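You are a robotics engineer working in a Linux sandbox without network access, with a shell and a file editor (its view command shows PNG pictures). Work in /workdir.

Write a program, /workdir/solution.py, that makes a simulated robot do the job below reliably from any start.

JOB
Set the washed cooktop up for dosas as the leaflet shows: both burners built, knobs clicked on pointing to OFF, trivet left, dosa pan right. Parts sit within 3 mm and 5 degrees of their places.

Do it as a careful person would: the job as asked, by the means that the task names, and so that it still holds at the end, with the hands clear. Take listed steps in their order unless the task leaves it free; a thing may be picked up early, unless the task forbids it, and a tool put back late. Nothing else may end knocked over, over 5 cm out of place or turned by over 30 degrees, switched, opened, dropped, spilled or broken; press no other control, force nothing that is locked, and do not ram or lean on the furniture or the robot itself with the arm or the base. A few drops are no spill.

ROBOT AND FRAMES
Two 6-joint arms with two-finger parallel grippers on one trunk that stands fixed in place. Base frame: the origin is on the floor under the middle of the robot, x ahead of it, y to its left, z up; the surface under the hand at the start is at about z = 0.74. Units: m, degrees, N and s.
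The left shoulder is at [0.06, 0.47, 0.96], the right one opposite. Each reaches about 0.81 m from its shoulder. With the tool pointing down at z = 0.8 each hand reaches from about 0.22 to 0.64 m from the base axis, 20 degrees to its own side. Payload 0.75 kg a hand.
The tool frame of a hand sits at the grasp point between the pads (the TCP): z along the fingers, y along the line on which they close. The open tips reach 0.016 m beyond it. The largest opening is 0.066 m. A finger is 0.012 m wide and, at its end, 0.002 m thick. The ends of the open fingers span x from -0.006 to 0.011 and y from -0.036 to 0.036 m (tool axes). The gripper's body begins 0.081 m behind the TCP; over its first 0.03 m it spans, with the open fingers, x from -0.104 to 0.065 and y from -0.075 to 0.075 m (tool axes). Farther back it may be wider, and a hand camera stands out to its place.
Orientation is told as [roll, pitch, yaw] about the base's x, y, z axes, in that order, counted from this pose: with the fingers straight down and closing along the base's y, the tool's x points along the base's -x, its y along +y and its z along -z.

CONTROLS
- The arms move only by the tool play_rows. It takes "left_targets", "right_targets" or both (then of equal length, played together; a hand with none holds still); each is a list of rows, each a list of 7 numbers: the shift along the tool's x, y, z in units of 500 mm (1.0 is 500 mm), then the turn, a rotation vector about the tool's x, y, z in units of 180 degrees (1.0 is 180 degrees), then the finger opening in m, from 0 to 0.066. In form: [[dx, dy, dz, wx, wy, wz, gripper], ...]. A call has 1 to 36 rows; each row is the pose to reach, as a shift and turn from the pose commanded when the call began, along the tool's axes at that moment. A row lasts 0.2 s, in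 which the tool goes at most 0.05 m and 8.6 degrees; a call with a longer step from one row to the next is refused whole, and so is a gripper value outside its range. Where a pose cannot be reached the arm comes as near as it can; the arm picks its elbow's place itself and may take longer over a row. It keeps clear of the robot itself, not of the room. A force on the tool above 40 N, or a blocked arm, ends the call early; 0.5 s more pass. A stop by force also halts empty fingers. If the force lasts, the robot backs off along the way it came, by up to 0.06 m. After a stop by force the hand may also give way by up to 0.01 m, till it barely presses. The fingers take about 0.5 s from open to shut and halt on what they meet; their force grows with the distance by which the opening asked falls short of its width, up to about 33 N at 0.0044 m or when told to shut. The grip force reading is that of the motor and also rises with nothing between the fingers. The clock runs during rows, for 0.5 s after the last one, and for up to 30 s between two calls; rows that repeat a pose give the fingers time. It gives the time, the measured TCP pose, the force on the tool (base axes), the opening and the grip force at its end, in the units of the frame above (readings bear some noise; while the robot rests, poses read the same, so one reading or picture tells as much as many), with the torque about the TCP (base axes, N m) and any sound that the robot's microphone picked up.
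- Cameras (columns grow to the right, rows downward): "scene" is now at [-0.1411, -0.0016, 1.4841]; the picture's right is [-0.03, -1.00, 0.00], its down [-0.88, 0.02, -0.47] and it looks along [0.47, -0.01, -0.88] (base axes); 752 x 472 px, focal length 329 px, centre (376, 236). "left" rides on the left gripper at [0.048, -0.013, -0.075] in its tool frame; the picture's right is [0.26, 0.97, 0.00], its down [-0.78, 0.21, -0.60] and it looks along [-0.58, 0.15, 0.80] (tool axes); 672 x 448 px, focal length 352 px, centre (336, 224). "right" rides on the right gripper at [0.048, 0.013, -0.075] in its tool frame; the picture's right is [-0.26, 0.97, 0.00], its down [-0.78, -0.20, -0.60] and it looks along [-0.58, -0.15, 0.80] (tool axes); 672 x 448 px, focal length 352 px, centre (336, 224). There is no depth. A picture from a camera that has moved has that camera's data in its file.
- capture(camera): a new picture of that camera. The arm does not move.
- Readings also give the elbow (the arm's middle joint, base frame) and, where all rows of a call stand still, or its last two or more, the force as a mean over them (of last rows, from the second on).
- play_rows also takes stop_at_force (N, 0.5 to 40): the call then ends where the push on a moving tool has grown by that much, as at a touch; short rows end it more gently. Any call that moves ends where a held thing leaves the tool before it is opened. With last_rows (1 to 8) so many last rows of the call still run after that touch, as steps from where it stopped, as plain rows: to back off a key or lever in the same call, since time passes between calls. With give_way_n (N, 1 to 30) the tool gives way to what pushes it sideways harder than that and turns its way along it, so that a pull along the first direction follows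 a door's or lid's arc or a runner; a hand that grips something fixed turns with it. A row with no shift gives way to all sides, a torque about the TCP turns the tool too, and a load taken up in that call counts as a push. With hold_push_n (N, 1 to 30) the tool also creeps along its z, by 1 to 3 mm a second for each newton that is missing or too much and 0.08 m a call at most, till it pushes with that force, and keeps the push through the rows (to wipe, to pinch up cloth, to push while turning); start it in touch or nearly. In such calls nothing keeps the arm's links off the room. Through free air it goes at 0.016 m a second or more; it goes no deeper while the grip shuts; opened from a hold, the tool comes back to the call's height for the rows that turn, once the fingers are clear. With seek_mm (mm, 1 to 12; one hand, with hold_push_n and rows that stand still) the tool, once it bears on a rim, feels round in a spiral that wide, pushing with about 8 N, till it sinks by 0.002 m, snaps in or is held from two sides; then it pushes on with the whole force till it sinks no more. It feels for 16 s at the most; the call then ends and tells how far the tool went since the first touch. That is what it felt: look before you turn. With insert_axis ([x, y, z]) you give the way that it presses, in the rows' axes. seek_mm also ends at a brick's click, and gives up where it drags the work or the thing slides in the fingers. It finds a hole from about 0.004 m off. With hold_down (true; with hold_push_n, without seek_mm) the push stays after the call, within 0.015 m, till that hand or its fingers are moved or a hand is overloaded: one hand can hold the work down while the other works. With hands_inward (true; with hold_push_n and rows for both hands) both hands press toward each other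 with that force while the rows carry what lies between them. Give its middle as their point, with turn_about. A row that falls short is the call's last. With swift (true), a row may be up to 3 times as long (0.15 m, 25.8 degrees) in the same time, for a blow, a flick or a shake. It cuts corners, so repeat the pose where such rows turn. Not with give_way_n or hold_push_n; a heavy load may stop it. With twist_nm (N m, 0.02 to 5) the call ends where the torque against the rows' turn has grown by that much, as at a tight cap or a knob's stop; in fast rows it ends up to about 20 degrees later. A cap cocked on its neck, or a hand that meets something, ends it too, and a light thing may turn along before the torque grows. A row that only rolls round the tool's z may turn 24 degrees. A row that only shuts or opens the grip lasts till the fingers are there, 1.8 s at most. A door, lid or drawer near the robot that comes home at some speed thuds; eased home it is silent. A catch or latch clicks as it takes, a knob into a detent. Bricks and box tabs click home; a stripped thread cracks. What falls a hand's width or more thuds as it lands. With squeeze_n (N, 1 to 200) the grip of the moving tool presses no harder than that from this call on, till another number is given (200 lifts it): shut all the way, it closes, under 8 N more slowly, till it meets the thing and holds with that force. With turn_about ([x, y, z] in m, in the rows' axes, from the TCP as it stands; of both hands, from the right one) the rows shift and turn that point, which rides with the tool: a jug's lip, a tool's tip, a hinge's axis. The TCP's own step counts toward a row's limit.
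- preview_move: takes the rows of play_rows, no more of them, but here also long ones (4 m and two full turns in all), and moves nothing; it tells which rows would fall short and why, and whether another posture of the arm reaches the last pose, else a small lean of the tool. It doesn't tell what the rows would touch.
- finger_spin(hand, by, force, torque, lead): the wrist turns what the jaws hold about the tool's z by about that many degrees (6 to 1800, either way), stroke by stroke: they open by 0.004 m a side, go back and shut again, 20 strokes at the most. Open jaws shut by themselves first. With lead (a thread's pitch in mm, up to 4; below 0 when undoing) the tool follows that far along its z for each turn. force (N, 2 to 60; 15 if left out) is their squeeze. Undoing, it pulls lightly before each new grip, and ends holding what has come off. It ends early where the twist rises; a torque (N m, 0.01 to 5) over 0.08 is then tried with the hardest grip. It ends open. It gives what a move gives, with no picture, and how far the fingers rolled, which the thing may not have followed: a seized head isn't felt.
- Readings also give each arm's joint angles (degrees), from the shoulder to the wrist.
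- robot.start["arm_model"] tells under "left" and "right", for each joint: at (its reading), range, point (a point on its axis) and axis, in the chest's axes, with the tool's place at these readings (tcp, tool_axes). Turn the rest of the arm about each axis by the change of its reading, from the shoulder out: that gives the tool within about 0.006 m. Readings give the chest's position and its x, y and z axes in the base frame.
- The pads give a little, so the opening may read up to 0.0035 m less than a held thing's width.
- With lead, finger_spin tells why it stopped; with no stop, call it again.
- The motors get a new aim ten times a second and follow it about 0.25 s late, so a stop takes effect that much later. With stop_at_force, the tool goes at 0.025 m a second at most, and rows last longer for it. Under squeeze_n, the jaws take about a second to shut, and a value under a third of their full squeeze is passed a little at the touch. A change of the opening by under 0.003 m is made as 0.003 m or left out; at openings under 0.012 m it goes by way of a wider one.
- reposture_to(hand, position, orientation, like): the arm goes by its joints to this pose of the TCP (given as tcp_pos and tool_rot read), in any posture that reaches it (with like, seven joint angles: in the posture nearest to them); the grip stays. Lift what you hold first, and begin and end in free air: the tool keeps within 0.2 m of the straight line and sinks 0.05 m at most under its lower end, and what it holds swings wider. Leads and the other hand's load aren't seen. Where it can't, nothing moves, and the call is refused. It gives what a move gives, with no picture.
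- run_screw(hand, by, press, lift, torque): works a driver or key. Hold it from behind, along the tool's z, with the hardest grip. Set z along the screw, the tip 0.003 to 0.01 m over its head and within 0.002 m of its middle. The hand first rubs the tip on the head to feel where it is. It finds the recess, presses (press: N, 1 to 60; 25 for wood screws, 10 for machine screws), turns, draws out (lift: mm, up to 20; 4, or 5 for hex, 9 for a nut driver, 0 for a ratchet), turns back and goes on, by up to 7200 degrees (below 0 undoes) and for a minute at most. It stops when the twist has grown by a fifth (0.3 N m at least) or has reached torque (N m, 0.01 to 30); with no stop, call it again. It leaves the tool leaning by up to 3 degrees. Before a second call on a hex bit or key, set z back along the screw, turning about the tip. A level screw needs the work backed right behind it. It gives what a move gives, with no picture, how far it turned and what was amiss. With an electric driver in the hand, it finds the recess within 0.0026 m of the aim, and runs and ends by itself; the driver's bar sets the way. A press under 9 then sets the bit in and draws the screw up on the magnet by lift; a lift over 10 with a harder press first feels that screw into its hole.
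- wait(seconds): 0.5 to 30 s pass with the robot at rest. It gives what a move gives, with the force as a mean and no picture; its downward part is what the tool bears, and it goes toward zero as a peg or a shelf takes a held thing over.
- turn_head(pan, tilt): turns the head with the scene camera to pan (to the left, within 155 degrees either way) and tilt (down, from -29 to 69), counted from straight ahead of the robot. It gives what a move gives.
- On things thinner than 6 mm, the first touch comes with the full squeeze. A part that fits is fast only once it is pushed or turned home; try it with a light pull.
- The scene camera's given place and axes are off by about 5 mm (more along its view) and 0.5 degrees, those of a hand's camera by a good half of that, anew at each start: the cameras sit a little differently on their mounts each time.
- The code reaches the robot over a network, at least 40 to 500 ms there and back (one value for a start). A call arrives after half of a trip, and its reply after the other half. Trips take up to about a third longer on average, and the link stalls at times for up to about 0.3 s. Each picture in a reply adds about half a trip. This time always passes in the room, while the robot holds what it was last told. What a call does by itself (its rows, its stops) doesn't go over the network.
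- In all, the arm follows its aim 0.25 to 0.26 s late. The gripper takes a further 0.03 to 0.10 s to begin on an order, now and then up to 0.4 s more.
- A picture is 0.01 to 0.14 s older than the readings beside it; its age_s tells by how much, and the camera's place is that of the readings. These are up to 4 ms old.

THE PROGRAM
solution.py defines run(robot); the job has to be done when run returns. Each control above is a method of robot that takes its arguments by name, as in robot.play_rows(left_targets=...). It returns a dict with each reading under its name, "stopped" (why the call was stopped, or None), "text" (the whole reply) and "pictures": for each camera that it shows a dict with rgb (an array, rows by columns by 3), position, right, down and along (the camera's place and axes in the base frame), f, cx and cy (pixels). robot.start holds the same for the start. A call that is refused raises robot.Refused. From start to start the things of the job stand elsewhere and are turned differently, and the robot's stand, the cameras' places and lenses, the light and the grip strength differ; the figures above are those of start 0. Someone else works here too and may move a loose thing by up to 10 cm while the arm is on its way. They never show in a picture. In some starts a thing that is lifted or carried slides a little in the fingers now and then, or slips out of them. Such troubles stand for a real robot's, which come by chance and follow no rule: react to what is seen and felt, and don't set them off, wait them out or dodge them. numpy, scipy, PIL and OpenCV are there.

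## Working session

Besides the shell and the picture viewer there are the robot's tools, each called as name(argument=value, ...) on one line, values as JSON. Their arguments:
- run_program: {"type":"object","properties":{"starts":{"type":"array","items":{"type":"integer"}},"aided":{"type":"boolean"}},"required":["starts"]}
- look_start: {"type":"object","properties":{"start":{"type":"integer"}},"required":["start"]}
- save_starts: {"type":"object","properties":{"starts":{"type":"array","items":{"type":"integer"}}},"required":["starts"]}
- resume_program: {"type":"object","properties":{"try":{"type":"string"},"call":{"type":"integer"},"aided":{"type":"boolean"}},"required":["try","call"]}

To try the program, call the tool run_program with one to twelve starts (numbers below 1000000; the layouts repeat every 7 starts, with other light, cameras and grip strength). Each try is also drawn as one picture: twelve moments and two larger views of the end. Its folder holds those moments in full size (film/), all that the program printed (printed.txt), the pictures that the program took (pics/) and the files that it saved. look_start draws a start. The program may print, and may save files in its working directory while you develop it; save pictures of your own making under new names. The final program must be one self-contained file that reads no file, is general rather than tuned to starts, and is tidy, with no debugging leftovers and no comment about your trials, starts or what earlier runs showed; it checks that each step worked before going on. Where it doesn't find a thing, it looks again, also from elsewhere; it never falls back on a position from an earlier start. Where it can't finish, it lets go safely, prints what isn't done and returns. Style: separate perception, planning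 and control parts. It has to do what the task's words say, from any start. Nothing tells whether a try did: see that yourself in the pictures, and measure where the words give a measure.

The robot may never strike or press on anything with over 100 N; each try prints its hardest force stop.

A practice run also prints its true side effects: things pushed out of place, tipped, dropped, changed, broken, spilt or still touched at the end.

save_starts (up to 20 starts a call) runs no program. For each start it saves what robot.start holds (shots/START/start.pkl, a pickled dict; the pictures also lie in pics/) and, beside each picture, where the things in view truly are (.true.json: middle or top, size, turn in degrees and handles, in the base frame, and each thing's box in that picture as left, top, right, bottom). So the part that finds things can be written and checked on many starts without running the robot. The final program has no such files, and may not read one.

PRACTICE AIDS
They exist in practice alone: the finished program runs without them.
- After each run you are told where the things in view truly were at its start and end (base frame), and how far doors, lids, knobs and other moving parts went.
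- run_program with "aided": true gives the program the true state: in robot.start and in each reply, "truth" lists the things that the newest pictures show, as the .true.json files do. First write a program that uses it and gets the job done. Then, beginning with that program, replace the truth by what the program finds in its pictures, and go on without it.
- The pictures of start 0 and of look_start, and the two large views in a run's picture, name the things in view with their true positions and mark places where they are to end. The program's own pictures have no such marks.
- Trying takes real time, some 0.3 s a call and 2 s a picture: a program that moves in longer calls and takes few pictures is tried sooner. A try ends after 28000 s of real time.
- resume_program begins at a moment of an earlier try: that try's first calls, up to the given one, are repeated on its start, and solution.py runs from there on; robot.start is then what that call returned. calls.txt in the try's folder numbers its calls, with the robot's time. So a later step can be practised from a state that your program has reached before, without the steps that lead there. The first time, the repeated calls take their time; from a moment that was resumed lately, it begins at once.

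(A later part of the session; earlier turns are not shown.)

```bash
cd /workdir; ls; ls dev; wc -l dev/*.py; cat solution.py
```

```text
dev
pics
runs
shots
solution.py
start0
tmp
__pycache__
data.py
devlog.py
exp.py
lib.py
mont.py
p0_geometry.py
p1_edges.py
p2_gripper.py
p3_kinematics.py
p4_shapes.py
p5_world.py
p6_search.py
p7_paths.py
p8_grips.py
p9_arm.py
pa_looks.py
pb_hands.py
sh.py
shp.py
viz.py
    31 dev/data.py
    37 dev/devlog.py
    35 dev/exp.py
    96 dev/lib.py
    14 dev/mont.py
   114 dev/p0_geometry.py
   354 dev/p1_edges.py
    59 dev/p2_gripper.py
    66 dev/p3_kinematics.py
   184 dev/p4_shapes.py
   207 dev/p5_world.py
   103 dev/p6_search.py
   163 dev/p7_paths.py
   153 dev/p8_grips.py
   152 dev/p9_arm.py
   127 dev/pa_looks.py
   122 dev/pb_hands.py
     4 dev/sh.py
     4 dev/shp.py
    38 dev/viz.py
  2063 total
import sys; sys.path.insert(0,'/workdir/dev')
from exp import *
def run(robot):
    main(robot,[(Cup,1),(Cup,-1),(Tray,1),(Tray,-1),(Crown,1),(Crown,-1),(Knob,1),(Knob,-1),(Support,-1),(Support,1),(Trivet,1),(Pan,-1)])
```

```bash
cd /workdir/dev; cat p0_geometry.py p4_shapes.py
```

```text
import copy
import math
from dataclasses import dataclass, replace
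from functools import cached_property

import cv2
import numpy as np
from scipy.linalg import block_diag
from scipy.spatial.transform import Rotation
from devlog import log, log_fit, log_call, log_save, log_truth, U6  #dev

# ======================================================================================
# Geometry: poses are 4 x 4 matrices, lengths are in m, named angles in degrees.
# ======================================================================================

MM = 0.001
DEG = np.pi / 180
UP = np.array([0.0, 0.0, 1.0])
FINGERS_DOWN = np.diag([-1.0, 1.0, -1.0])


def turn(vector):
    return cv2.Rodrigues(np.asarray(vector, float))[0]


def turn_vector(matrix):
    return Rotation.from_matrix(matrix).as_rotvec()


def rot_x(angle):
    cos, sin = math.cos(angle * DEG), math.sin(angle * DEG)
    return np.array([[1, 0, 0], [0, cos, -sin], [0, sin, cos]])


def rot_y(angle):
    cos, sin = math.cos(angle * DEG), math.sin(angle * DEG)
    return np.array([[cos, 0, sin], [0, 1, 0], [-sin, 0, cos]])


def rot_z(angle):
    cos, sin = math.cos(angle * DEG), math.sin(angle * DEG)
    return np.array([[cos, -sin, 0], [sin, cos, 0], [0, 0, 1]])


def pose(position=(0, 0, 0), rotation=None):
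    matrix = np.eye(4)
    matrix[:3, 3] = position
    if rotation is not None:
        matrix[:3, :3] = rotation
    return matrix


def flat_pose(x, y, z, yaw=0.0):
    return pose((x, y, z), rot_z(yaw))


def inverse(matrix):
    return pose(-matrix[:3, :3].T @ matrix[:3, 3], matrix[:3, :3].T)


def apply(matrix, points):
    return np.asarray(points) @ matrix[:3, :3].T + matrix[:3, 3]


def shifted(matrix, shift):
    return pose(matrix[:3, 3] + shift, matrix[:3, :3])


def hinge(point, rotation):
    """The motion that turns things about a point."""
    return pose(point - rotation @ point, rotation)


def nudge(delta):
    """The pose of a small shift delta[:3] and turn delta[3:]."""
    return pose(delta[:3], turn(delta[3:]))


def difference(first, second):
    """The nudge that leads from the first pose to the second, in the first one's axes."""
    step = inverse(first) @ second
    return np.r_[step[:3, 3], turn_vector(step[:3, :3])]


def yaw_of(matrix):
    return np.arctan2(matrix[1, 0] - matrix[0, 1], matrix[0, 0] + matrix[1, 1]) / DEG


def lean_of(matrix):
    return np.arccos(np.clip(matrix[2, 2], -1, 1)) / DEG


def wrap(angle, period=360.0):
    return (angle + period / 2) % period - period / 2


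def norm(vector):
    return float(np.linalg.norm(vector))


def unit(vectors):
    return vectors / np.maximum(np.linalg.norm(vectors, axis=-1, keepdims=True), 1e-12)


def spread(shift_mm, turn_deg):
    """Covariance of a nudge from its standard deviations (one or three values each)."""
    return np.diag(np.r_[np.broadcast_to(shift_mm, 3) * MM, np.broadcast_to(turn_deg, 3) * DEG] ** 2)


def carry_spread(covariance, frame):
    """The covariance of a nudge of `frame`, as a nudge of the frame in which `frame` is given."""
    axes = frame[:3, :3]
    adjoint = np.block([[axes, np.cross(frame[:3, 3], axes.T).T], [np.zeros((3, 3)), axes]])
    return adjoint @ covariance @ adjoint.T
from p3_kinematics import *  #dev

# ======================================================================================
# Perception 2: the things of the job. Each has its origin in the middle of its foot.
# `hulls` are convex pieces that cover it; `period` is the turn after which it looks the same.
# ======================================================================================


def rim_points(radius, height, count=16, centre=(0, 0), arc=(0, 360)):
    angle = np.linspace(*arc, count) * DEG
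    return np.c_[centre[0] + radius * np.cos(angle), centre[1] + radius * np.sin(angle), np.full(count, height)]


def drum(*rims):
    """A convex hull round (radius, height) pairs in mm."""
    return np.vstack([rim_points(radius * MM, height * MM, 21) for radius, height in rims])


def hoop(*rims):
    """Convex pieces of a ring whose section has these (radius, height) corners in mm."""
    return [np.vstack([rim_points(radius * MM, height * MM, 3, arc=(angle, angle + 20)) for radius, height in rims])
            for angle in range(0, 360, 20)]


def block(xs, ys, zs):
    return np.array([(x, y, z) for x in xs for y in ys for z in zs], float)


PLATFORM = block((-0.3, 0.185), (-0.62, 0.62), (0.835,))
ARM_BASES = [rim_points(0.11, 1.0, centre=(0.06, 0.47 * side)) for side in (-1, 1)]


class Cooktop:
    """Its origin lies on the top, halfway between the burners; x points to the back."""
    name, period, height, roughness, least_support = "cooktop", 360, 0.0, 0.0, 0.5
    ABOVE_TABLE = 0.0948
    BURNER_Y, DIAL_X, WELL_RADIUS = 0.135, -0.1657, 0.0834
    FRONT, BACK, HALF_WIDTH = -0.2047, 0.1258, 0.2698
    SOCKET_TOP, DIAL_TOP = -0.0428, 0.0019
    LABELS = ((0.037, 0.0), (0.0, 0.0459), (-0.012, -0.0449))
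    hulls = [block((FRONT, BACK), (-HALF_WIDTH, HALF_WIDTH), (0,))]
    SURROUNDINGS = (block((0.18, 0.4), (-0.24, 0.24), (0.06,)), block((0.21, 0.4), (-0.24, 0.24), (0.32,)),
                    block((0.39, 0.6), (-1.2, 1.2), (0.6,)), block((0.073, 0.085), (0.27, 0.292), (-0.037,)))

    def __init__(self):
        lines = [rectangle(self.FRONT, self.BACK, -self.HALF_WIDTH, self.HALF_WIDTH, 0, 0, weight=0.25, step=3 * MM)]
        sockets = []
        for y in (-self.BURNER_Y, self.BURNER_Y):
            lines.append(circle(self.WELL_RADIUS, 0, 1, centre=(0, y), step=2 * MM))
            lines.append(circle(0.0265, self.DIAL_TOP, -1, centre=(self.DIAL_X, y), weight=0.5))
            for label_x, label_y in np.add(self.LABELS, (self.DIAL_X, y)):
                lines.append(rectangle(label_x - 0.0054, label_x + 0.0054, label_y - 0.0139, label_y + 0.0139,
                                       0.0002, 1))
            sockets += [circle(radius, self.SOCKET_TOP, sign, centre=(0, y), weight=0.5)
                        for radius, sign in ((0.024, -1), (0.0184, 1))]
        self.top, self.sockets = Outline.join(lines), Outline.join(sockets)

    def outline(self, eye):
        points = self.sockets.points
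        crossing = points + (eye - points) * -points[:, 2:] / (eye[2] - points[:, 2:])
        off_burner = np.hypot(crossing[:, 0], crossing[:, 1] - np.sign(points[:, 1]) * self.BURNER_Y)
        lines = [self.top, self.sockets[off_burner < self.WELL_RADIUS - 3 * MM]]
        for y in (-self.BURNER_Y, self.BURNER_Y):
            lines += flanks((0.0027, 0.003), (0.0027, 0.011), eye, -1, YELLOW, centre=(self.DIAL_X, y))
        return Outline.join(lines)


class Part:
    """A loose part. A search tries it at `scan_turns`; `least_support` of its outline has to show."""
    period, roughness, scan_turns, least_support = 0, 0.0, (0,), 0.45

    @cached_property
    def height(self):
        return max(hull[:, 2].max() for hull in self.hulls)

    @cached_property
    def skin(self):
        return np.unique(np.vstack(self.hulls).round(5), axis=0)

    @cached_property
    def radius(self):
        return np.hypot(*self.skin[:, :2].T).max()


class Cup(Part):
    name = "burner cup"
    BODY = Lathe([(0, 0), (15, 0), (15, 30.2), (28.7, 45.1), (28.7, 64.7), (10.9, 64.7), (10.9, 69.8), (9.5, 72.2),
                  (0, 72.2)], rims=(1, 3, 4, 5, 6))
    BORE = circle(0.0078, 0.0722, 1)
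    hulls = [drum((15, 0), (15, 30)), drum((15, 30), (29, 45), (29, 65)), drum((11, 65), (11, 72.5))]

    def outline(self, eye):
        return Outline.join([self.BODY.outline(eye, 0), self.BORE])


class Crown(Part):
    name = "burner crown"
    BODY = Lathe([(14, 0), (28.4, 0), (28.4, 8.2), (22.8, 15.8), (13.3, 15.8)], rims=range(5))
    hulls = [drum((29, 0), (29, 8.1), (23.2, 15.8))]

    def outline(self, eye):
        return self.BODY.outline(eye, -1, YELLOW)


class Knob(Part):
    """Its pointer shows along x."""
    name, period, scan_turns = "knob", 360, range(0, 360, 30)
    SKIRT = Lathe([(0, 0), (21.5, 0), (20, 13.8), (8, 18.8), (0, 18.8)], rims=(1, 2))
    FIN = np.array([(20, -3.1), (20, 3.1), (0, 5.7), (-19.4, 5.2), (-19.4, -5.2), (0, -5.7)]) * MM
    TOP = 0.0323
    POINTER = rectangle(0.0037, 0.019, -0.0016, 0.0016, TOP, -1, weight=1.5, trim=0.3 * MM)
    hulls = [drum((22.4, 0), (21, 15)), np.vstack([np.c_[FIN, np.full(6, 0.015)], np.c_[FIN, np.full(6, TOP)]])]

    def outline(self, eye):
        skirt = self.SKIRT.outline(eye, 1, inner_weight=0)
        crossing = skirt.points + (eye - skirt.points) * (0.022 - skirt.points[:, 2:]) / (eye[2] - skirt.points[:, 2:])
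        behind_fin = (np.abs(crossing[:, :2]) < (0.028, 0.011)).all(1)
        fin = Outline.join(prism(self.FIN, 0.015, self.TOP, eye, 1))
        clear = ~self.SKIRT.pierced(fin.points, fin.points - eye) & (fin.points[:, 2] > 0.017)
        return Outline.join([skirt[~behind_fin & (skirt.weight > 0)], fin[clear], self.POINTER])


class Tray(Part):
    name, roughness, least_support = "drip tray", 0.8 * MM, 0.3
    RIM, LIP = circle(0.0878, 0.0105, 0, step=1.5 * MM), circle(0.049, 0.0015, 1, step=1.5 * MM)
    hulls = hoop((46.5, 0), (46.5, 4), (89.5, 9), (86, 14))

    def outline(self, eye):
        edges = Outline.join([silhouette(self.RIM, 0.0017, 0.0017, eye, 1),
                              silhouette(self.LIP, 0.0024, 0.0024, eye, -1)])
        return Outline.join([edges, tinted(edges, 1, 0.5)])


class Support(Part):
    name, period = "pan support", 90
    RING = circle(0.096, 0.0026, 1, step=2 * MM)
    PRONG = np.array([(44, 27.5), (66, 22.5), (84, 11.7), (89, 8), (98, 8), (98, 27.5), (96, 30.8), (45.7, 30.8)]) * MM
    PRONG_FRAMES = [pose(rotation=rot_z(angle) @ rot_x(90)) for angle in (0, 90, 180, 270)]
    hulls = hoop((90.4, 0), (90.4, 7), (102, 7), (102, 0)) + [
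        apply(frame, [(r * MM, z * MM, side * MM) for r, z in ((44, 27), (44, 30.8), (98, 30.8), (98, 7), (89, 7))
                      for side in (-1, 1)]) for frame in PRONG_FRAMES]

    def outline(self, eye):
        lines = [silhouette(self.RING, 0.0056, 0.0038, eye, side) for side in (-1, 1)]
        for frame in self.PRONG_FRAMES:
            edges = Outline.join(prism(self.PRONG, -1.1 * MM, 1.1 * MM, apply(inverse(frame), eye), 1)).moved(frame)
            lines.append(edges[edges.points[:, 2] > 0.0125])
        return Outline.join(lines)


class Trivet(Part):
    """Its crossed prongs lie toward +y."""
    name, period, roughness, scan_turns, least_support = "trivet", 360, 1.0 * MM, range(0, 180, 9), 0.3
    OUTSIDE = Outline.join([chain(np.c_[side, (4.3, 4.3)] * MM, 1) for side in (
        ((48.4, -47), (48.4, 47)), ((52, 43), (-52, 43)), ((-48.4, 47), (-48.4, -47)), ((-52, -43), (52, -43)))])
    INSIDE = Outline.join([chain(np.c_[side, (4.3, 4.3)] * MM, 1) for side in (
        ((47, -21), (47, 6)), ((14, 42.4), (-15, 42.4)), ((-48.4, 8), (-48.4, -20)), ((-27, -42.7), (26, -42.7)))])
    PRONGS = Outline.join([chain(np.c_[corners, np.full(len(corners), 7)] * MM, 1, trim=0.3 * MM) for corners in (
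        ((-29.8, -31.1), (-19.7, -21.9), (-23.4, -16.2), (-38.2, -24.3)),
        ((38.4, -25.6), (22.4, -15.1), (15.5, -17.9), (28.5, -30.9)),
        ((-37.5, 10.5), (-34.2, 15.7), (-21, 22.3), (-17.9, 32.5)),
        ((16.9, 32.9), (19.7, 25.2), (18.2, 20.1), (20.8, 15.1), (26.1, 18.8), (34.4, 14), (38.9, 8.2)))])
    hulls = [block(xs, ys, (0, 9)) * MM for side in (-1, 1) for xs, ys in (
        ((39 * side, 57.5 * side), (-52, 0, 52)), ((-57.5, 0, 57.5), (34 * side, 52 * side)),
        ((17 * side, 40 * side), (15, 35)), ((17 * side, 40 * side), (-15, -35)))]

    def outline(self, eye):
        edges = Outline.join([silhouette(self.OUTSIDE, 0.0085, 0.0043, eye, 1),
                              silhouette(self.INSIDE, 0.0085, 0.0043, eye, -1), self.PRONGS])
        return Outline.join([edges, tinted(edges, 1)])


class Pan(Part):
    """Its ears lie along x."""
    name, period = "dosa pan", 180
    HALF_EAR = np.array([(121.3, -32.4, 21.5), (134.3, -26.9, 22.3), (149.3, -21.2, 23.1), (161.3, -15.3, 23.8),
                         (169.3, -10.2, 24.3), (173.8, -3.9, 24.6)]) * MM
    EAR = np.vstack([HALF_EAR, HALF_EAR[::-1] * [1, -1, 1]])
    EDGES = Outline.join([circle(0.1232, 0.0221, 1, step=2 * MM, arc=(18, 162)), chain(EAR, 1, trim=0)])
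    hulls = [drum((100, 0), (124, 20), (124, 24))] + [
        np.vstack([ear + 1.5 * MM * UP, ear - 3 * MM * UP]) for ear in (EAR, EAR * [-1, 1, 1])]

    def outline(self, eye):
        return Outline.join([self.EDGES, self.EDGES.moved(pose(rotation=rot_z(180)))])
```

```bash
cd /workdir/dev; cat p8_grips.py p9_arm.py
```

```text
from p7_paths import *  #dev

# ======================================================================================
# Planning 2: which hand takes a part, how, and where it puts it.
# ======================================================================================

FINGERTIP, HALF_TIP = np.array([0.0042, 0.0, 0.016]), 0.0048
NEAR, FAR = 0.04, 0.12  # how far the hand stands back from a grip to look at the part


@dataclass
class Grip:
    """Tool poses in a part's frame: those it goes through in `taking` the part, the one it has while `holding`
    it, and the one for `leaving` it at its place. It holds at the gap `width` and comes and goes with `opening`."""
    taking: list
    holding: np.ndarray
    leaving: np.ndarray
    width: float
    opening: float
    cost: float

    def turned(self, angle):
        spin = flat_pose(0, 0, 0, angle)
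        return replace(self, taking=[spin @ tool for tool in self.taking], holding=spin @ self.holding,
                       leaving=spin @ self.leaving)


def backed(tool, distance):
    return shifted(tool, -distance * tool[:3, 2])


def grips(point, heading, width, opening, tilts, lean=0.0, depth=0.0, cost=0.0):
    """Grips across `heading`, tilted about the closing line and leaning along it; lengths in mm.
    The fingertips go `depth` past the point or, with no depth, down to its height."""
    found = []
    for tilt in tilts:
        for spin in (0, 180):
            axes = rot_z(heading) @ rot_x(lean) @ tool_facing(0, tilt, spin)
            tip = np.multiply(point, MM) + (depth * MM * axes[:, 2] if depth else HALF_TIP * abs(axes[2, 0]) * UP)
            tool = pose(tip - axes @ FINGERTIP, axes)
            found.append(Grip([tool], tool, tool, width * MM, opening * MM, cost + (tilt / 25) ** 2))
    return found


def rocked(grip):
    """A tray's inner lip lies flat on the table. Rocking about the inner fingertip raises the tray's near side
    and works the lip up the pad. At its place the far side lands first."""
    def raising(x, z, angle):
        return hinge(np.array([x, 0, z]) * MM, rot_y(-angle))

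    taking = [raising(46.5, 0, angle) @ grip.taking[0] for angle in np.linspace(0, 23, 7)]
    holding = raising(-60, 0, -6) @ taking[-1]
    return replace(grip, taking=taking, holding=holding, leaving=raising(-88, 12, 3.5) @ holding)


GRIPS = {
    Cup: grips((0, 0, 55), 0, 57.4, 66, range(0, 41, 5), depth=10),
    Crown: grips((0, 0, 0.5), 0, 56.8, 66, range(0, 36, 5)),
    Knob: grips((0, 0, 20.5), 0, 11.4, 24, range(-24, 25, 8)),
    Tray: [rocked(grip) for grip in grips((68, 0, 0), 90, 43, 52, range(-30, 31, 5))],
    Support: grips((72, 0, 26), 0, 2.2, 18, range(-35, 36, 7), depth=10),
    Trivet: [grip for point, heading in (((48.2, -7, 0.5), 90), ((-48.4, -6, 0.5), 90), ((0, 42.7, 0.5), 0),
                                         ((0, -42.8, 0.5), 0))
             for grip in grips(point, heading, 17, 29, range(-24, 25, 8))],
    Pan: [grip.turned(angle) for angle in range(30, 151, 10)
          for grip in grips((117, 0, 15.5), 90, 3, 18, (-15, 0, 15), lean=45, depth=10)],
}


def room(relief, tool, opening):
    """How near the gripper comes to anything, but for its fingertips to what lies under them."""
    body, fingers = apply(tool, BODY), apply(tool, finger_points(opening))
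    for berth in (0.0175, 0.0125, 0.0075, 0.005, 0.0025):
        if relief.above(body, berth).min() > berth and relief.above(fingers, berth).min() > -0.008:
            return berth
    return 0.0


def posture_cost(joints):
    """Prefers postures far from the joints' ends and with a bent elbow, which is the steadier."""
    margin = joint_margin(joints)
    return np.inf if margin < 1 else (max(12 - margin, 0) / 6) ** 2 + (max(58 - joints[2], 0) / 14) ** 2


def stance_cost(hand, relief, tools, opening):
    """How awkward it is to come to the first of these tool poses and to leave from the last; infinite if impossible."""
    cost = posture_cost(hand.joints_for(tools[0]))
    if np.isfinite(cost):
        cost = (cost + posture_cost(hand.joints_for(shifted(tools[-1], 0.05 * UP)))) / 2
    if not np.isfinite(cost):
        return np.inf
    tools = [backed(tools[0], NEAR), backed(tools[0], NEAR / 2), *tools[:-1:3], tools[-1]]
    leg = leg_through(hand, tools)
    if leg is None or min(map(joint_margin, leg)) < 0:
        return np.inf
    least = min(room(relief, tool, opening) for tool in tools)
    return cost + (0.01 / least) ** 2 if least else np.inf


@dataclass
class Move:
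    hand: Hand
    grip: Grip
    goal: np.ndarray
    cost: float


class Stances:
    """For a part's pose: the cheapest of its like turns for each hand and grip, as (cost, turn)."""

    def __init__(self, relief, shape, part_pose):
        self.relief, self.shape, self.pose, self.known = relief, shape, part_pose, {}

    def cost(self, hand, grip, taking):
        tools = [self.pose @ tool for tool in (grip.taking if taking else [grip.leaving])]
        return stance_cost(hand, self.relief, tools, grip.opening)

    def best(self, hand, index, taking):
        if (hand, index, taking) not in self.known:
            grip = GRIPS[type(self.shape)][index]
            self.known[hand, index, taking] = min((self.cost(hand, grip.turned(angle), taking), angle)
                                                  for angle in range(0, 360, self.shape.period or 15))
        return self.known[hand, index, taking]


def best_move(hands, source, target):
    """The cheapest way to bring a part from one pose to another with a single grip."""
    best = Move(None, None, None, np.inf)
    for hand in hands:
        if max(norm(end.pose[:3, 3] - hand.linkage.shoulder) for end in (source, target)) > 0.85:
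            continue
        for index, grip in enumerate(GRIPS[type(source.shape)]):
            leaving, last_turn = target.best(hand, index, taking=False)
            if grip.cost + leaving < best.cost:
                taking, first_turn = source.best(hand, index, taking=True)
                if grip.cost + leaving + taking < best.cost:
                    goal = target.pose @ flat_pose(0, 0, 0, last_turn - first_turn)
                    best = Move(hand, grip.turned(first_turn), goal, grip.cost + leaving + taking)
    return best


def plan_move(world, part, goal, stopovers, detour=6.0):
    """The next move toward the goal: straight there, or to a stopover for another grip or the other hand."""
    relief, hands = Relief(world, [part]), world.hands.values()
    source, target = (Stances(relief, part.shape, end) for end in (part.pose, goal))
    best = best_move(hands, source, target)
    for stopover in stopovers if best.cost > detour + 4 else ():
        middle = Stances(relief, part.shape, stopover)
        first = best_move(hands, source, middle)
        if first.cost + detour < best.cost:
            cost = first.cost + detour + best_move(hands, middle, target).cost
            best = replace(first, cost=cost) if cost < best.cost else best
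    return best if np.isfinite(best.cost) else None
from p8_grips import *  #dev

# ======================================================================================
# Control 1: moving the soft arms.
# ======================================================================================

JOINT_STIFFNESS = np.array([0.75, 4.6, 4.0, 0.18, 0.65, 0.18])  # N m a degree
STILL = np.array([0.07, 0.1, 0.12, 0.06, 0.06, 0.15])  # degrees; a joint that has less to go is left at rest
FAST, CARRY, SLOW, CREEP = 0.035, 0.026, 0.010, 0.004  # m a row


class Setback(Exception):
    """A step didn't go as planned; it may be tried again."""


class Link:
    """The robot's controls, with the newest readings."""

    def __init__(self, robot):
        self.robot, self.readings = robot, robot.start

    def call(self, control, **arguments):
        reply = getattr(self.robot, control)(**arguments)
        log_call(control, arguments, reply)  #dev
        if "left_tcp_pos" in reply:
            self.readings = reply
        return reply

    def capture(self, camera):
        return Picture(self.call("capture", camera=camera)["pictures"][camera])


class Arm:
    """Leads each joint's aim ahead of where it is to be, by its sag and its friction."""

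    def __init__(self, link, hand):
        self.link, self.hand, self.name = link, hand, hand.name
        self.aim = read_tool(link.readings, self.name)
        self.opening = OPEN
        self.load = 0.0
        self.bias, self.extra_friction = np.zeros(6), np.zeros(6)

    @property
    def joints(self):
        return self.hand.linkage.joints(read_tool(self.link.readings, self.name))

    @property
    def tool(self):
        return self.hand.tool(self.joints)

    @property
    def gap(self):
        return self.link.readings[self.name + "_finger_gap"]

    def reposture(self, tool):
        angles = Rotation.from_matrix(tool[:3, :3] @ FINGERS_DOWN).as_euler("xyz", degrees=True)
        like = np.insert(self.hand.linkage.joints(tool), 2, 0)
        reply = self.link.call("reposture_to", hand=self.name, position=tool[:3, 3].tolist(),
                               orientation=angles.tolist(), like=like.tolist())
        self.aim = read_tool(reply, self.name) if reply["stopped"] else tool

    def play(self, aims, **options):
        """Plays rows through these aims, in calls of the allowed length. Tells why they were stopped, if so."""
        steps, previous = [], self.aim
        for aim in aims:
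            step = difference(previous, aim)
            count = 1 + int(max(norm(step[:3]) / 0.048, norm(step[3:]) / (8.3 * DEG)))
            steps += [previous @ nudge(step * (index + 1) / count) for index in range(count)]
            previous = aim
        for first in range(0, len(steps), 36):
            chunk = steps[first:first + 36]
            rows = [[*(difference(self.aim, aim) / np.repeat([0.5, np.pi], 3)).tolist(), self.opening] for aim in chunk]
            reply = self.link.call("play_rows", **{self.name + "_targets": rows}, **options)
            self.aim = read_tool(reply, self.name) if reply["stopped"] else chunk[-1]
            if reply["stopped"]:
                return reply["stopped"]
        return None

    def yielding(self, joints, force):
        """How far the joints give under a force at the TCP."""
        return self.hand.linkage.jacobian(joints).T @ force / DEG / JOINT_STIFFNESS

    def lead(self, joints, ways):
        """How far the aim has to be ahead of joints that move these ways (1, -1, or 0 at rest)."""
        lead = ways * (joint_friction(joints) + self.extra_friction) - gravity_sag(joints) + self.bias
        return lead + self.yielding(joints, self.load * UP) if self.load else lead

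    def paced(self, leg, pace):
        """The leg's joints, one set a row, starting and ending gently."""
        tools = [self.hand.linkage.tool(joints) for joints in leg]
        steps = [difference(a, b) for a, b in zip(tools, tools[1:])]
        rows = np.cumsum([0] + [max(norm(s[:3]), 0.27 * norm(s[3:]), 1e-9) / pace for s in steps])
        count = int(np.ceil(rows[-1] + min(rows[-1], 2)))
        speeds = np.minimum(np.minimum(np.arange(count) + 1, count - np.arange(count)), 3)
        marks = np.cumsum(speeds) / speeds.sum() * rows[-1]
        return np.array([np.interp(marks, rows, column) for column in leg.T]).T

    def follow(self, legs, pace, free=True, **options):
        """Moves along legs of joints. At the end the aim lets up, so that the joints don't creep on.
        What a free move falls short by is learned for the next one."""
        if any(leg is None for leg in legs):
            raise Setback("a pose is out of reach")
        path = np.vstack([self.joints] + [self.paced(leg, pace) for leg in legs if np.ptp(leg, axis=0).max() > 0.01])
        ways, aims = np.zeros(6), []
        for index, joints in enumerate(path):
            ahead = path[index:] - joints
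            moves = np.abs(ahead) > STILL
            ways = np.where(moves.any(0), np.sign(ahead[moves.argmax(0), range(6)]), ways)
            if index == 0:
                aims.append(joints + self.lead(joints, 0.6 * ways))
            aims.append(joints + self.lead(joints, ways))
        aims += [aims[-1], aims[-1], path[-1] + self.lead(path[-1], 0)]
        if stopped := self.play(map(self.hand.linkage.tool, aims), **options):
            raise Setback(stopped)
        if free:
            short = (path[-1] - self.joints) * np.abs(ways)
            log("  short", path[-1] - self.joints, ways.astype(int), "bias", self.bias, "fr", self.extra_friction)  #dev
            self.bias = np.clip(self.bias + short - 0.8 * np.clip(short, -0.5, 0.5), -2, 2)
            self.extra_friction = np.clip(self.extra_friction + 0.1 * np.clip(short, -0.5, 0.5) * ways, -0.2, 0.4)

    def glide(self, target, pace, **options):
        self.follow([straight(self.hand, self.tool, target)], pace, **options)

    def settle(self, target, point=(0, 0, 0), tolerance=1.0 * MM, tries=5):
        """Corrects until a point of the tool is at its place, by the nimble wrist alone where that will do."""
        allowed = np.array([tolerance, tolerance, 4 * MM, 1.5 * DEG, 1.5 * DEG, 0.7 * DEG])

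        def miss(joints):
            tool = self.hand.tool(joints)
            return np.r_[apply(tool, point) - apply(target, point),
                         turn_vector(tool[:3, :3] @ target[:3, :3].T)] / allowed

        stuck = 0
        for _ in range(tries):
            joints = self.joints
            log("  settle", miss(joints) * allowed / U6)  #dev
            if norm(miss(joints)[:2]) < 1 and np.abs(miss(joints)).max() < 1:
                return
            slopes = np.array([miss(joints + 0.01 * step) - miss(joints) for step in np.eye(6)[3:]]).T / 0.01
            goal = joints - np.r_[0, 0, 0, np.linalg.lstsq(slopes, miss(joints), rcond=None)[0]]
            if np.abs(miss(goal)).max() < 0.75:
                self.follow([np.array([joints, goal])], CREEP)
            else:
                self.glide(target, CREEP)
            stuck += norm((miss(self.joints) * allowed)[:3]) > max(4 * MM, 0.75 * norm((miss(joints) * allowed)[:3]))
            if stuck == 2:
                raise Setback("the hand is blocked")
        log("  settle gave up", miss(self.joints) * allowed / U6)  #dev

    def set_opening(self, opening, rows=3, **options):
        self.opening = float(np.clip(opening, 0, OPEN))
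        return self.play([self.aim] * rows, **options)
```

```bash
cd /workdir/dev; cat pa_looks.py pb_hands.py exp.py
```

```text
from p9_arm import *  #dev

# ======================================================================================
# Control 2: looking.
# ======================================================================================


class Crew:
    """Both arms and the cameras, working on one picture of the world."""
    HEAD_TILT = 52
    # Poses over the cooktop for calibrating a hand: x, y toward its own side, z, tilt, spin.
    CALIBRATION = ((-0.13, 0.165, 0.10, 5, -100), (-0.13, 0.165, 0.10, 5, -15), (-0.15, 0.0, 0.12, 25, 0),
                   (-0.13, 0.165, 0.10, 5, 75), (-0.10, 0.0, 0.13, 30, 155), (-0.02, 0.135, 0.13, 35, 155))
    SURVEY = ((0.3, 0), (0.3, -0.24), (0.3, 0.24), (0.32, -0.48), (0.32, 0.48), (0.63, 0.42), (0.63, -0.42),
              (0.25, 0.1), (0.25, -0.1), (0.55, 0.1), (0.55, -0.2), (0.45, -0.62), (0.45, 0.6))

    def __init__(self, robot, shapes):
        self.link = Link(robot)
        self.world = World(robot.start, shapes)
        self.arms = [Arm(self.link, hand) for hand in self.world.hands.values()]
        self.seated, self.last_seen = [], {}

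    def rest_pose(self, arm):
        return pose((0.28, 0.52 * arm.hand.side, 1.08), tool_facing(0, 0, 0))

    def travel(self, arm, target, carried=None, without=(), pace=FAST):
        for other in self.arms:
            if other is not arm:
                self.park(other)
        self.take_route(arm, target, carried, without, pace)

    def take_route(self, arm, target, carried=None, without=(), pace=FAST):
        legs = route(arm.hand, Relief(self.world, without), arm.tool, target, carried)
        if legs is None:
            raise Setback("there is no clear way")
        arm.follow(legs, pace)

    def park(self, arm):
        if norm(arm.tool[:3, 3] - self.rest_pose(arm)[:3, 3]) > 0.06:
            self.take_route(arm, self.rest_pose(arm))

    def snap(self, arm):
        return self.world.view(self.link.capture(arm.name), arm.hand, arm.gap)

    def overview(self):
        for arm in self.arms:
            self.park(arm)
        return self.world.view(self.link.capture("scene"), self.world.head)

    def find_cooktop(self):
        for arm in self.arms:
            arm.reposture(self.rest_pose(arm))
        for tilt in (self.HEAD_TILT, self.HEAD_TILT - 8, self.HEAD_TILT + 8):
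            self.link.call("turn_head", pan=0, tilt=tilt)
            view = self.world.view(self.link.capture("scene"), self.world.head)
            self.world.put(self.world.cooktop, flat_pose(0.61, -0.03, 0.835), spread((40, 40, 3), (0.05, 0.05, 3)))
            if self.world.observe(view, self.world.cooktop):
                return view
        raise Setback("the cooktop is not in sight")

    def calibrate(self, arm):
        """Finds the camera's seat and the joints' offsets from several looks at the cooktop."""
        hand, pictures = arm.hand, []
        for x, y, z, tilt, spin in self.CALIBRATION:
            point = apply(self.world.cooktop.pose, (x, y * hand.side, z))
            tool = pose(point, tool_facing(heading_to(hand, point), tilt, spin * hand.side))
            if joint_margin(hand.joints_for(tool)) > 0:
                self.travel(arm, tool)
                pictures.append(self.link.capture(arm.name))
        if len(pictures) < 3 or not hand.find_mount(pictures, arm.gap):
            raise Setback("a hand camera can't be calibrated")
        fits = [self.world.observe(self.world.view(picture, hand, arm.gap), self.world.cooktop, 1.2)
                for picture in reversed(pictures)]
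        log("calibrated", arm.name, hand.errors[:8], self.world.cooktop.pose[:3, 3] / MM)  #dev
        if sum(fit is not None for fit in fits) < 3:
            raise Setback("an arm can't be calibrated")

    def inspect(self, point, distance=0.32, elevation=80, heading=None):
        """A view of a point through the hand camera that gets there best."""
        relief = Relief(self.world)
        for arm in sorted(self.arms, key=lambda arm: norm(arm.hand.linkage.shoulder - point)):
            for tool in viewpoints(arm.hand, relief, point, distance, elevation, heading)[:3]:
                if route(arm.hand, relief, arm.tool, tool) is not None:
                    self.travel(arm, tool)
                    return self.snap(arm)
        raise Setback("a place can't be looked at")

    def spot(self, view, part):
        """Finds a part where it is expected, or close by."""
        if self.world.observe(view, part):
            return True
        wider = leeway(part.shape, (9, 9, 4 if part.holder else 1), 6 if part.holder else 1, 7)
        self.world.loosen(part, wider)
        if self.world.observe(view, part, strictness=1.1):
            return True
        self.world.loosen(part, -wider)
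        return False

    def review(self, view):
        """Follows the loose parts that lie in plain sight; those that aren't there count as missing."""
        for part in self.world.parts:
            if part.pose is not None and part.holder is None and part not in self.seated:
                if self.world.share_in_sight(view, part) > 0.7 and not self.spot(view, part):
                    self.miss(part)

    def miss(self, part):
        log("MISSING", part.shape.name, part.pose[:3, 3] / MM)  #dev
        self.last_seen[part], part.pose, part.holder = part.pose[:3, 3], None, None

    def missing(self):
        return [part for part in self.world.parts if part.pose is None]

    def survey(self):
        """Looks for missing parts: where they were last seen, from the head, and then all over the table."""
        for part, point in list(self.last_seen.items()):
            for heading in (None, 90, -90):
                if part.pose is None:
                    point = np.r_[point[:2], floors(self.world, point[None])]
                    discover(self.world, self.inspect(point, elevation=80 if heading is None else 65, heading=heading), point)
        self.last_seen.clear()
        if self.missing():
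            discover(self.world, self.overview())
        for x, y in self.SURVEY:
            if self.missing():
                view = self.inspect(np.array([x, y, self.world.table_height]))
                self.review(view)
                discover(self.world, view)
from pa_looks import *  #dev

# ======================================================================================
# Control 3: taking a part and putting it down.
# ======================================================================================

HOVER = {Cup: 0.037, Tray: 0.012, Crown: 0.015, Knob: 0.022, Support: 0.014, Trivet: 0.01, Pan: 0.012}
WEIGHT = {Cup: 1.0, Tray: 0.5, Crown: 1.0, Knob: 0.2, Support: 1.5, Trivet: 1.5, Pan: 4.0}
FULL_SQUEEZE = 200
TUNE = dict(press=9, squeeze=16)  #dev


class Handler(Crew):
    def confirm(self, arm, part):
        if not self.spot(self.snap(arm), part):
            self.miss(part)
            raise Setback(f"the {part.shape.name} is not where it was")

    def approach(self, arm, part, grip):
        """Comes to a stop just short of the grip, looking at the part on the way."""
        def stance(back):
            return backed(part.pose @ grip.taking[0], back)

        relief = Relief(self.world, [part])
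        backs = [back for back in (FAR, 0.08) if joint_margin(arm.hand.joints_for(stance(back))) > 0
                 and all(room(relief, stance(share * back), OPEN) > 0.005 for share in (1, 0.7))]
        arm.opening = OPEN if backs else grip.opening
        for back in backs[:1]:
            self.travel(arm, stance(back))
            self.confirm(arm, part)
            arm.opening = grip.opening
            arm.glide(stance(NEAR), CARRY)
        if not backs:
            self.travel(arm, stance(NEAR))
        self.confirm(arm, part)
        if np.isinf(Stances(Relief(self.world, [part]), part.shape, part.pose).cost(arm.hand, grip, taking=True)):
            raise Setback("there is no room for the grip")
        arm.settle(stance(NEAR), FINGERTIP, tolerance=1.5 * MM)

    def rock(self, arm, part, grip):
        """Grips lightly with the fingertips pressed on the table, and rocks through the grip's poses."""
        arm.glide(backed(part.pose @ grip.taking[0], 2 * MM), SLOW)
        arm.load = -TUNE["press"]
        arm.glide(shifted(part.pose @ grip.taking[0], -2 * MM * UP), CREEP, free=False)
        arm.set_opening(0, rows=6, squeeze_n=TUNE["squeeze"])
        log("rock from", difference(part.pose @ grip.taking[0], arm.tool) / U6, arm.gap / MM)  #dev
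        start = shifted(arm.tool, -MM * UP) @ inverse(grip.taking[0])
        arm.follow([leg_through(arm.hand, [start @ tool for tool in grip.taking])], 1.5 * CREEP, free=False)
        log("rocked", difference(part.pose @ grip.taking[-1], arm.tool) / U6, arm.gap / MM)  #dev

    def take(self, arm, part, grip):
        world = self.world
        self.approach(arm, part, grip)
        log_truth(self, part, "before")  #dev
        if len(grip.taking) > 1:
            self.rock(arm, part, grip)
            held = inverse(grip.holding)
        else:
            arm.glide(shifted(part.pose @ grip.holding, -1.5 * MM * UP), SLOW, free=False)
            log("at grip", difference(part.pose @ grip.holding, arm.tool) / U6, "dz", (arm.tool - part.pose @ grip.holding)[2, 3] / MM)  #dev
            held = inverse(arm.tool) @ part.pose
        arm.set_opening(0, rows=4, squeeze_n=FULL_SQUEEZE)
        log("gap", arm.gap / MM, self.link.readings[arm.name + "_gripper_force"])  #dev
        world.put(part, held, leeway(part.shape, 2, 4, 3), arm.hand)
        self.spot(self.snap(arm), part)
        log_truth(self, part, "closed")  #dev
        arm.load = WEIGHT[type(part.shape)]
        arm.glide(shifted(arm.tool, 0.04 * UP), SLOW)
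        world.loosen(part, leeway(part.shape, 1, 4, 1))
        self.spot(self.snap(arm), part)
        log("gap", arm.gap / MM, "in hand", difference(inverse(grip.holding), part.pose) / U6, self.link.readings[arm.name + "_contact_force"])  #dev
        log_truth(self, part, "lifted")  #dev

    def put(self, arm, part, seat, grip):
        world, kind = self.world, type(part.shape)
        release = seat @ grip.leaving @ inverse(grip.holding)

        def stance(height):
            return shifted(world.cooktop.pose @ release, height * UP) @ inverse(part.pose)

        def look():
            view = self.snap(arm)
            self.spot(view, part)
            world.observe(view, world.cooktop)

        self.travel(arm, stance(HOVER[kind] + 0.025), carried=part, pace=CARRY)
        world.loosen(part, leeway(part.shape, 1, 2, 1))
        look()
        log("gap", arm.gap / MM, "in hand", difference(inverse(grip.holding), part.pose) / U6, self.link.readings[arm.name + "_contact_force"])  #dev
        arm.glide(stance(HOVER[kind]), SLOW)
        look()
        arm.settle(stance(HOVER[kind]), part.pose[:3, 3])
        log_truth(self, part, "hover")  #dev
        arm.glide(stance(-2 * MM), SLOW if kind is Cup else CREEP, free=False)
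        log("down", difference(world.cooktop.pose @ release, arm.tool @ part.pose) / U6, self.link.readings[arm.name + "_contact_force"])  #dev
        look()
        log_truth(self, part, "down")  #dev
        if kind is Knob:
            for depth in (8, 14, 20, 26):
                arm.play([shifted(arm.aim, -0.006 * UP)] * 3)
                log("press", difference(world.cooktop.pose @ release, arm.tool @ part.pose) / U6, self.link.readings[arm.name + "_contact_force"])  #dev
                look()
                log_truth(self, part, "press")  #dev
        arm.load = 0.0
        arm.glide(arm.tool, CREEP, free=False)
        world.put(part, arm.tool @ part.pose @ grip.holding @ inverse(grip.leaving), leeway(part.shape, 2, 2, 3))
        arm.set_opening(grip.opening, rows=4)
        arm.glide(backed(arm.tool, NEAR), SLOW)
        look()
        log("left at", difference(world.cooktop.pose @ seat, part.pose) / U6)  #dev
        log_truth(self, part, "left")  #dev

    def back_off(self, arm):
        for part in self.world.parts:
            if part.holder is arm.hand:
                part.pose = arm.tool @ part.pose
                self.miss(part)
        arm.load, arm.bias = 0.0, np.zeros(6)
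        if arm.opening == 0:
            arm.set_opening(arm.gap + 0.012, squeeze_n=FULL_SQUEEZE)
        if arm.tool[2, 3] < 0.9:
            arm.glide(backed(arm.tool, 0.03), SLOW)
from pb_hands import *
import devlog,pickle,traceback,json
K={'burner cup':Cup,'washed drip tray':Tray,'brass burner crown':Crown,'washed pan support':Support,'washed trivet':Trivet,'washed dosa pan':Pan,'cooktop knob':Knob}
SE={Cup:(0,-.071,0),Tray:(0,-.011,0),Crown:(0,-.0063,0),Knob:(-.1657,.002,0),Support:(0,0,45),Trivet:(0,.0308,-90),Pan:(0,.0308,-65)}
def setup(robot):
    c=Handler(robot,[k() for k in (Support,Support,Pan,Tray,Tray,Trivet,Cup,Cup,Crown,Crown,Knob,Knob)]); W=c.world
    c.find_cooktop()
    for a in c.arms: c.calibrate(a)
    c.survey()
    return c
def go(robot,steps):
    c=setup(robot); W=c.world; done=c.seated
    log('cooktop',W.cooktop.pose[:3,3]/MM,yaw_of(W.cooktop.pose))
    for kind,side in steps:
        x,z,yaw=SE[kind]
        for k in range(6):
            c.survey()
            part=max((p for p in W.parts if type(p.shape) is kind and p not in done),key=lambda p:p.pose[1,3]*side)
            goal=W.cooktop.pose@flat_pose(x,.135*side,z,yaw)
            st=[W.cooktop.pose@flat_pose(-.148,0,0,y) for y in range(0,part.shape.period or 1,max(15,part.shape.period//12))]
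            m=plan_move(W,part,goal,st)
            if m is None: log('===== NO PLAN',kind.__name__,side); break
            arm=[a for a in c.arms if a.hand is m.hand][0]; seat=inverse(W.cooktop.pose)@m.goal
            log('=====',kind.__name__,side,m.hand.name,'tilt',180-lean_of(m.grip.taking[0]),'cost',m.cost,'goal',m.goal[:3,3]/MM,yaw_of(m.goal))
            try:
                c.take(arm,part,m.grip); c.put(arm,part,seat,m.grip)
            except Setback as e:
                log('SETBACK',e); c.back_off(arm); continue
            if norm(m.goal[:3,3]-goal[:3,3])<.001: done.append(part); break
    for a in c.arms: c.park(a)
def main(robot,steps,go=go):
    devlog.S.update(f=open('log.txt','w'),keep=True,draw=True)
    try: go(robot,steps)
    except Exception: print(traceback.format_exc()[-300:]); log(traceback.format_exc())
    log_save()
```

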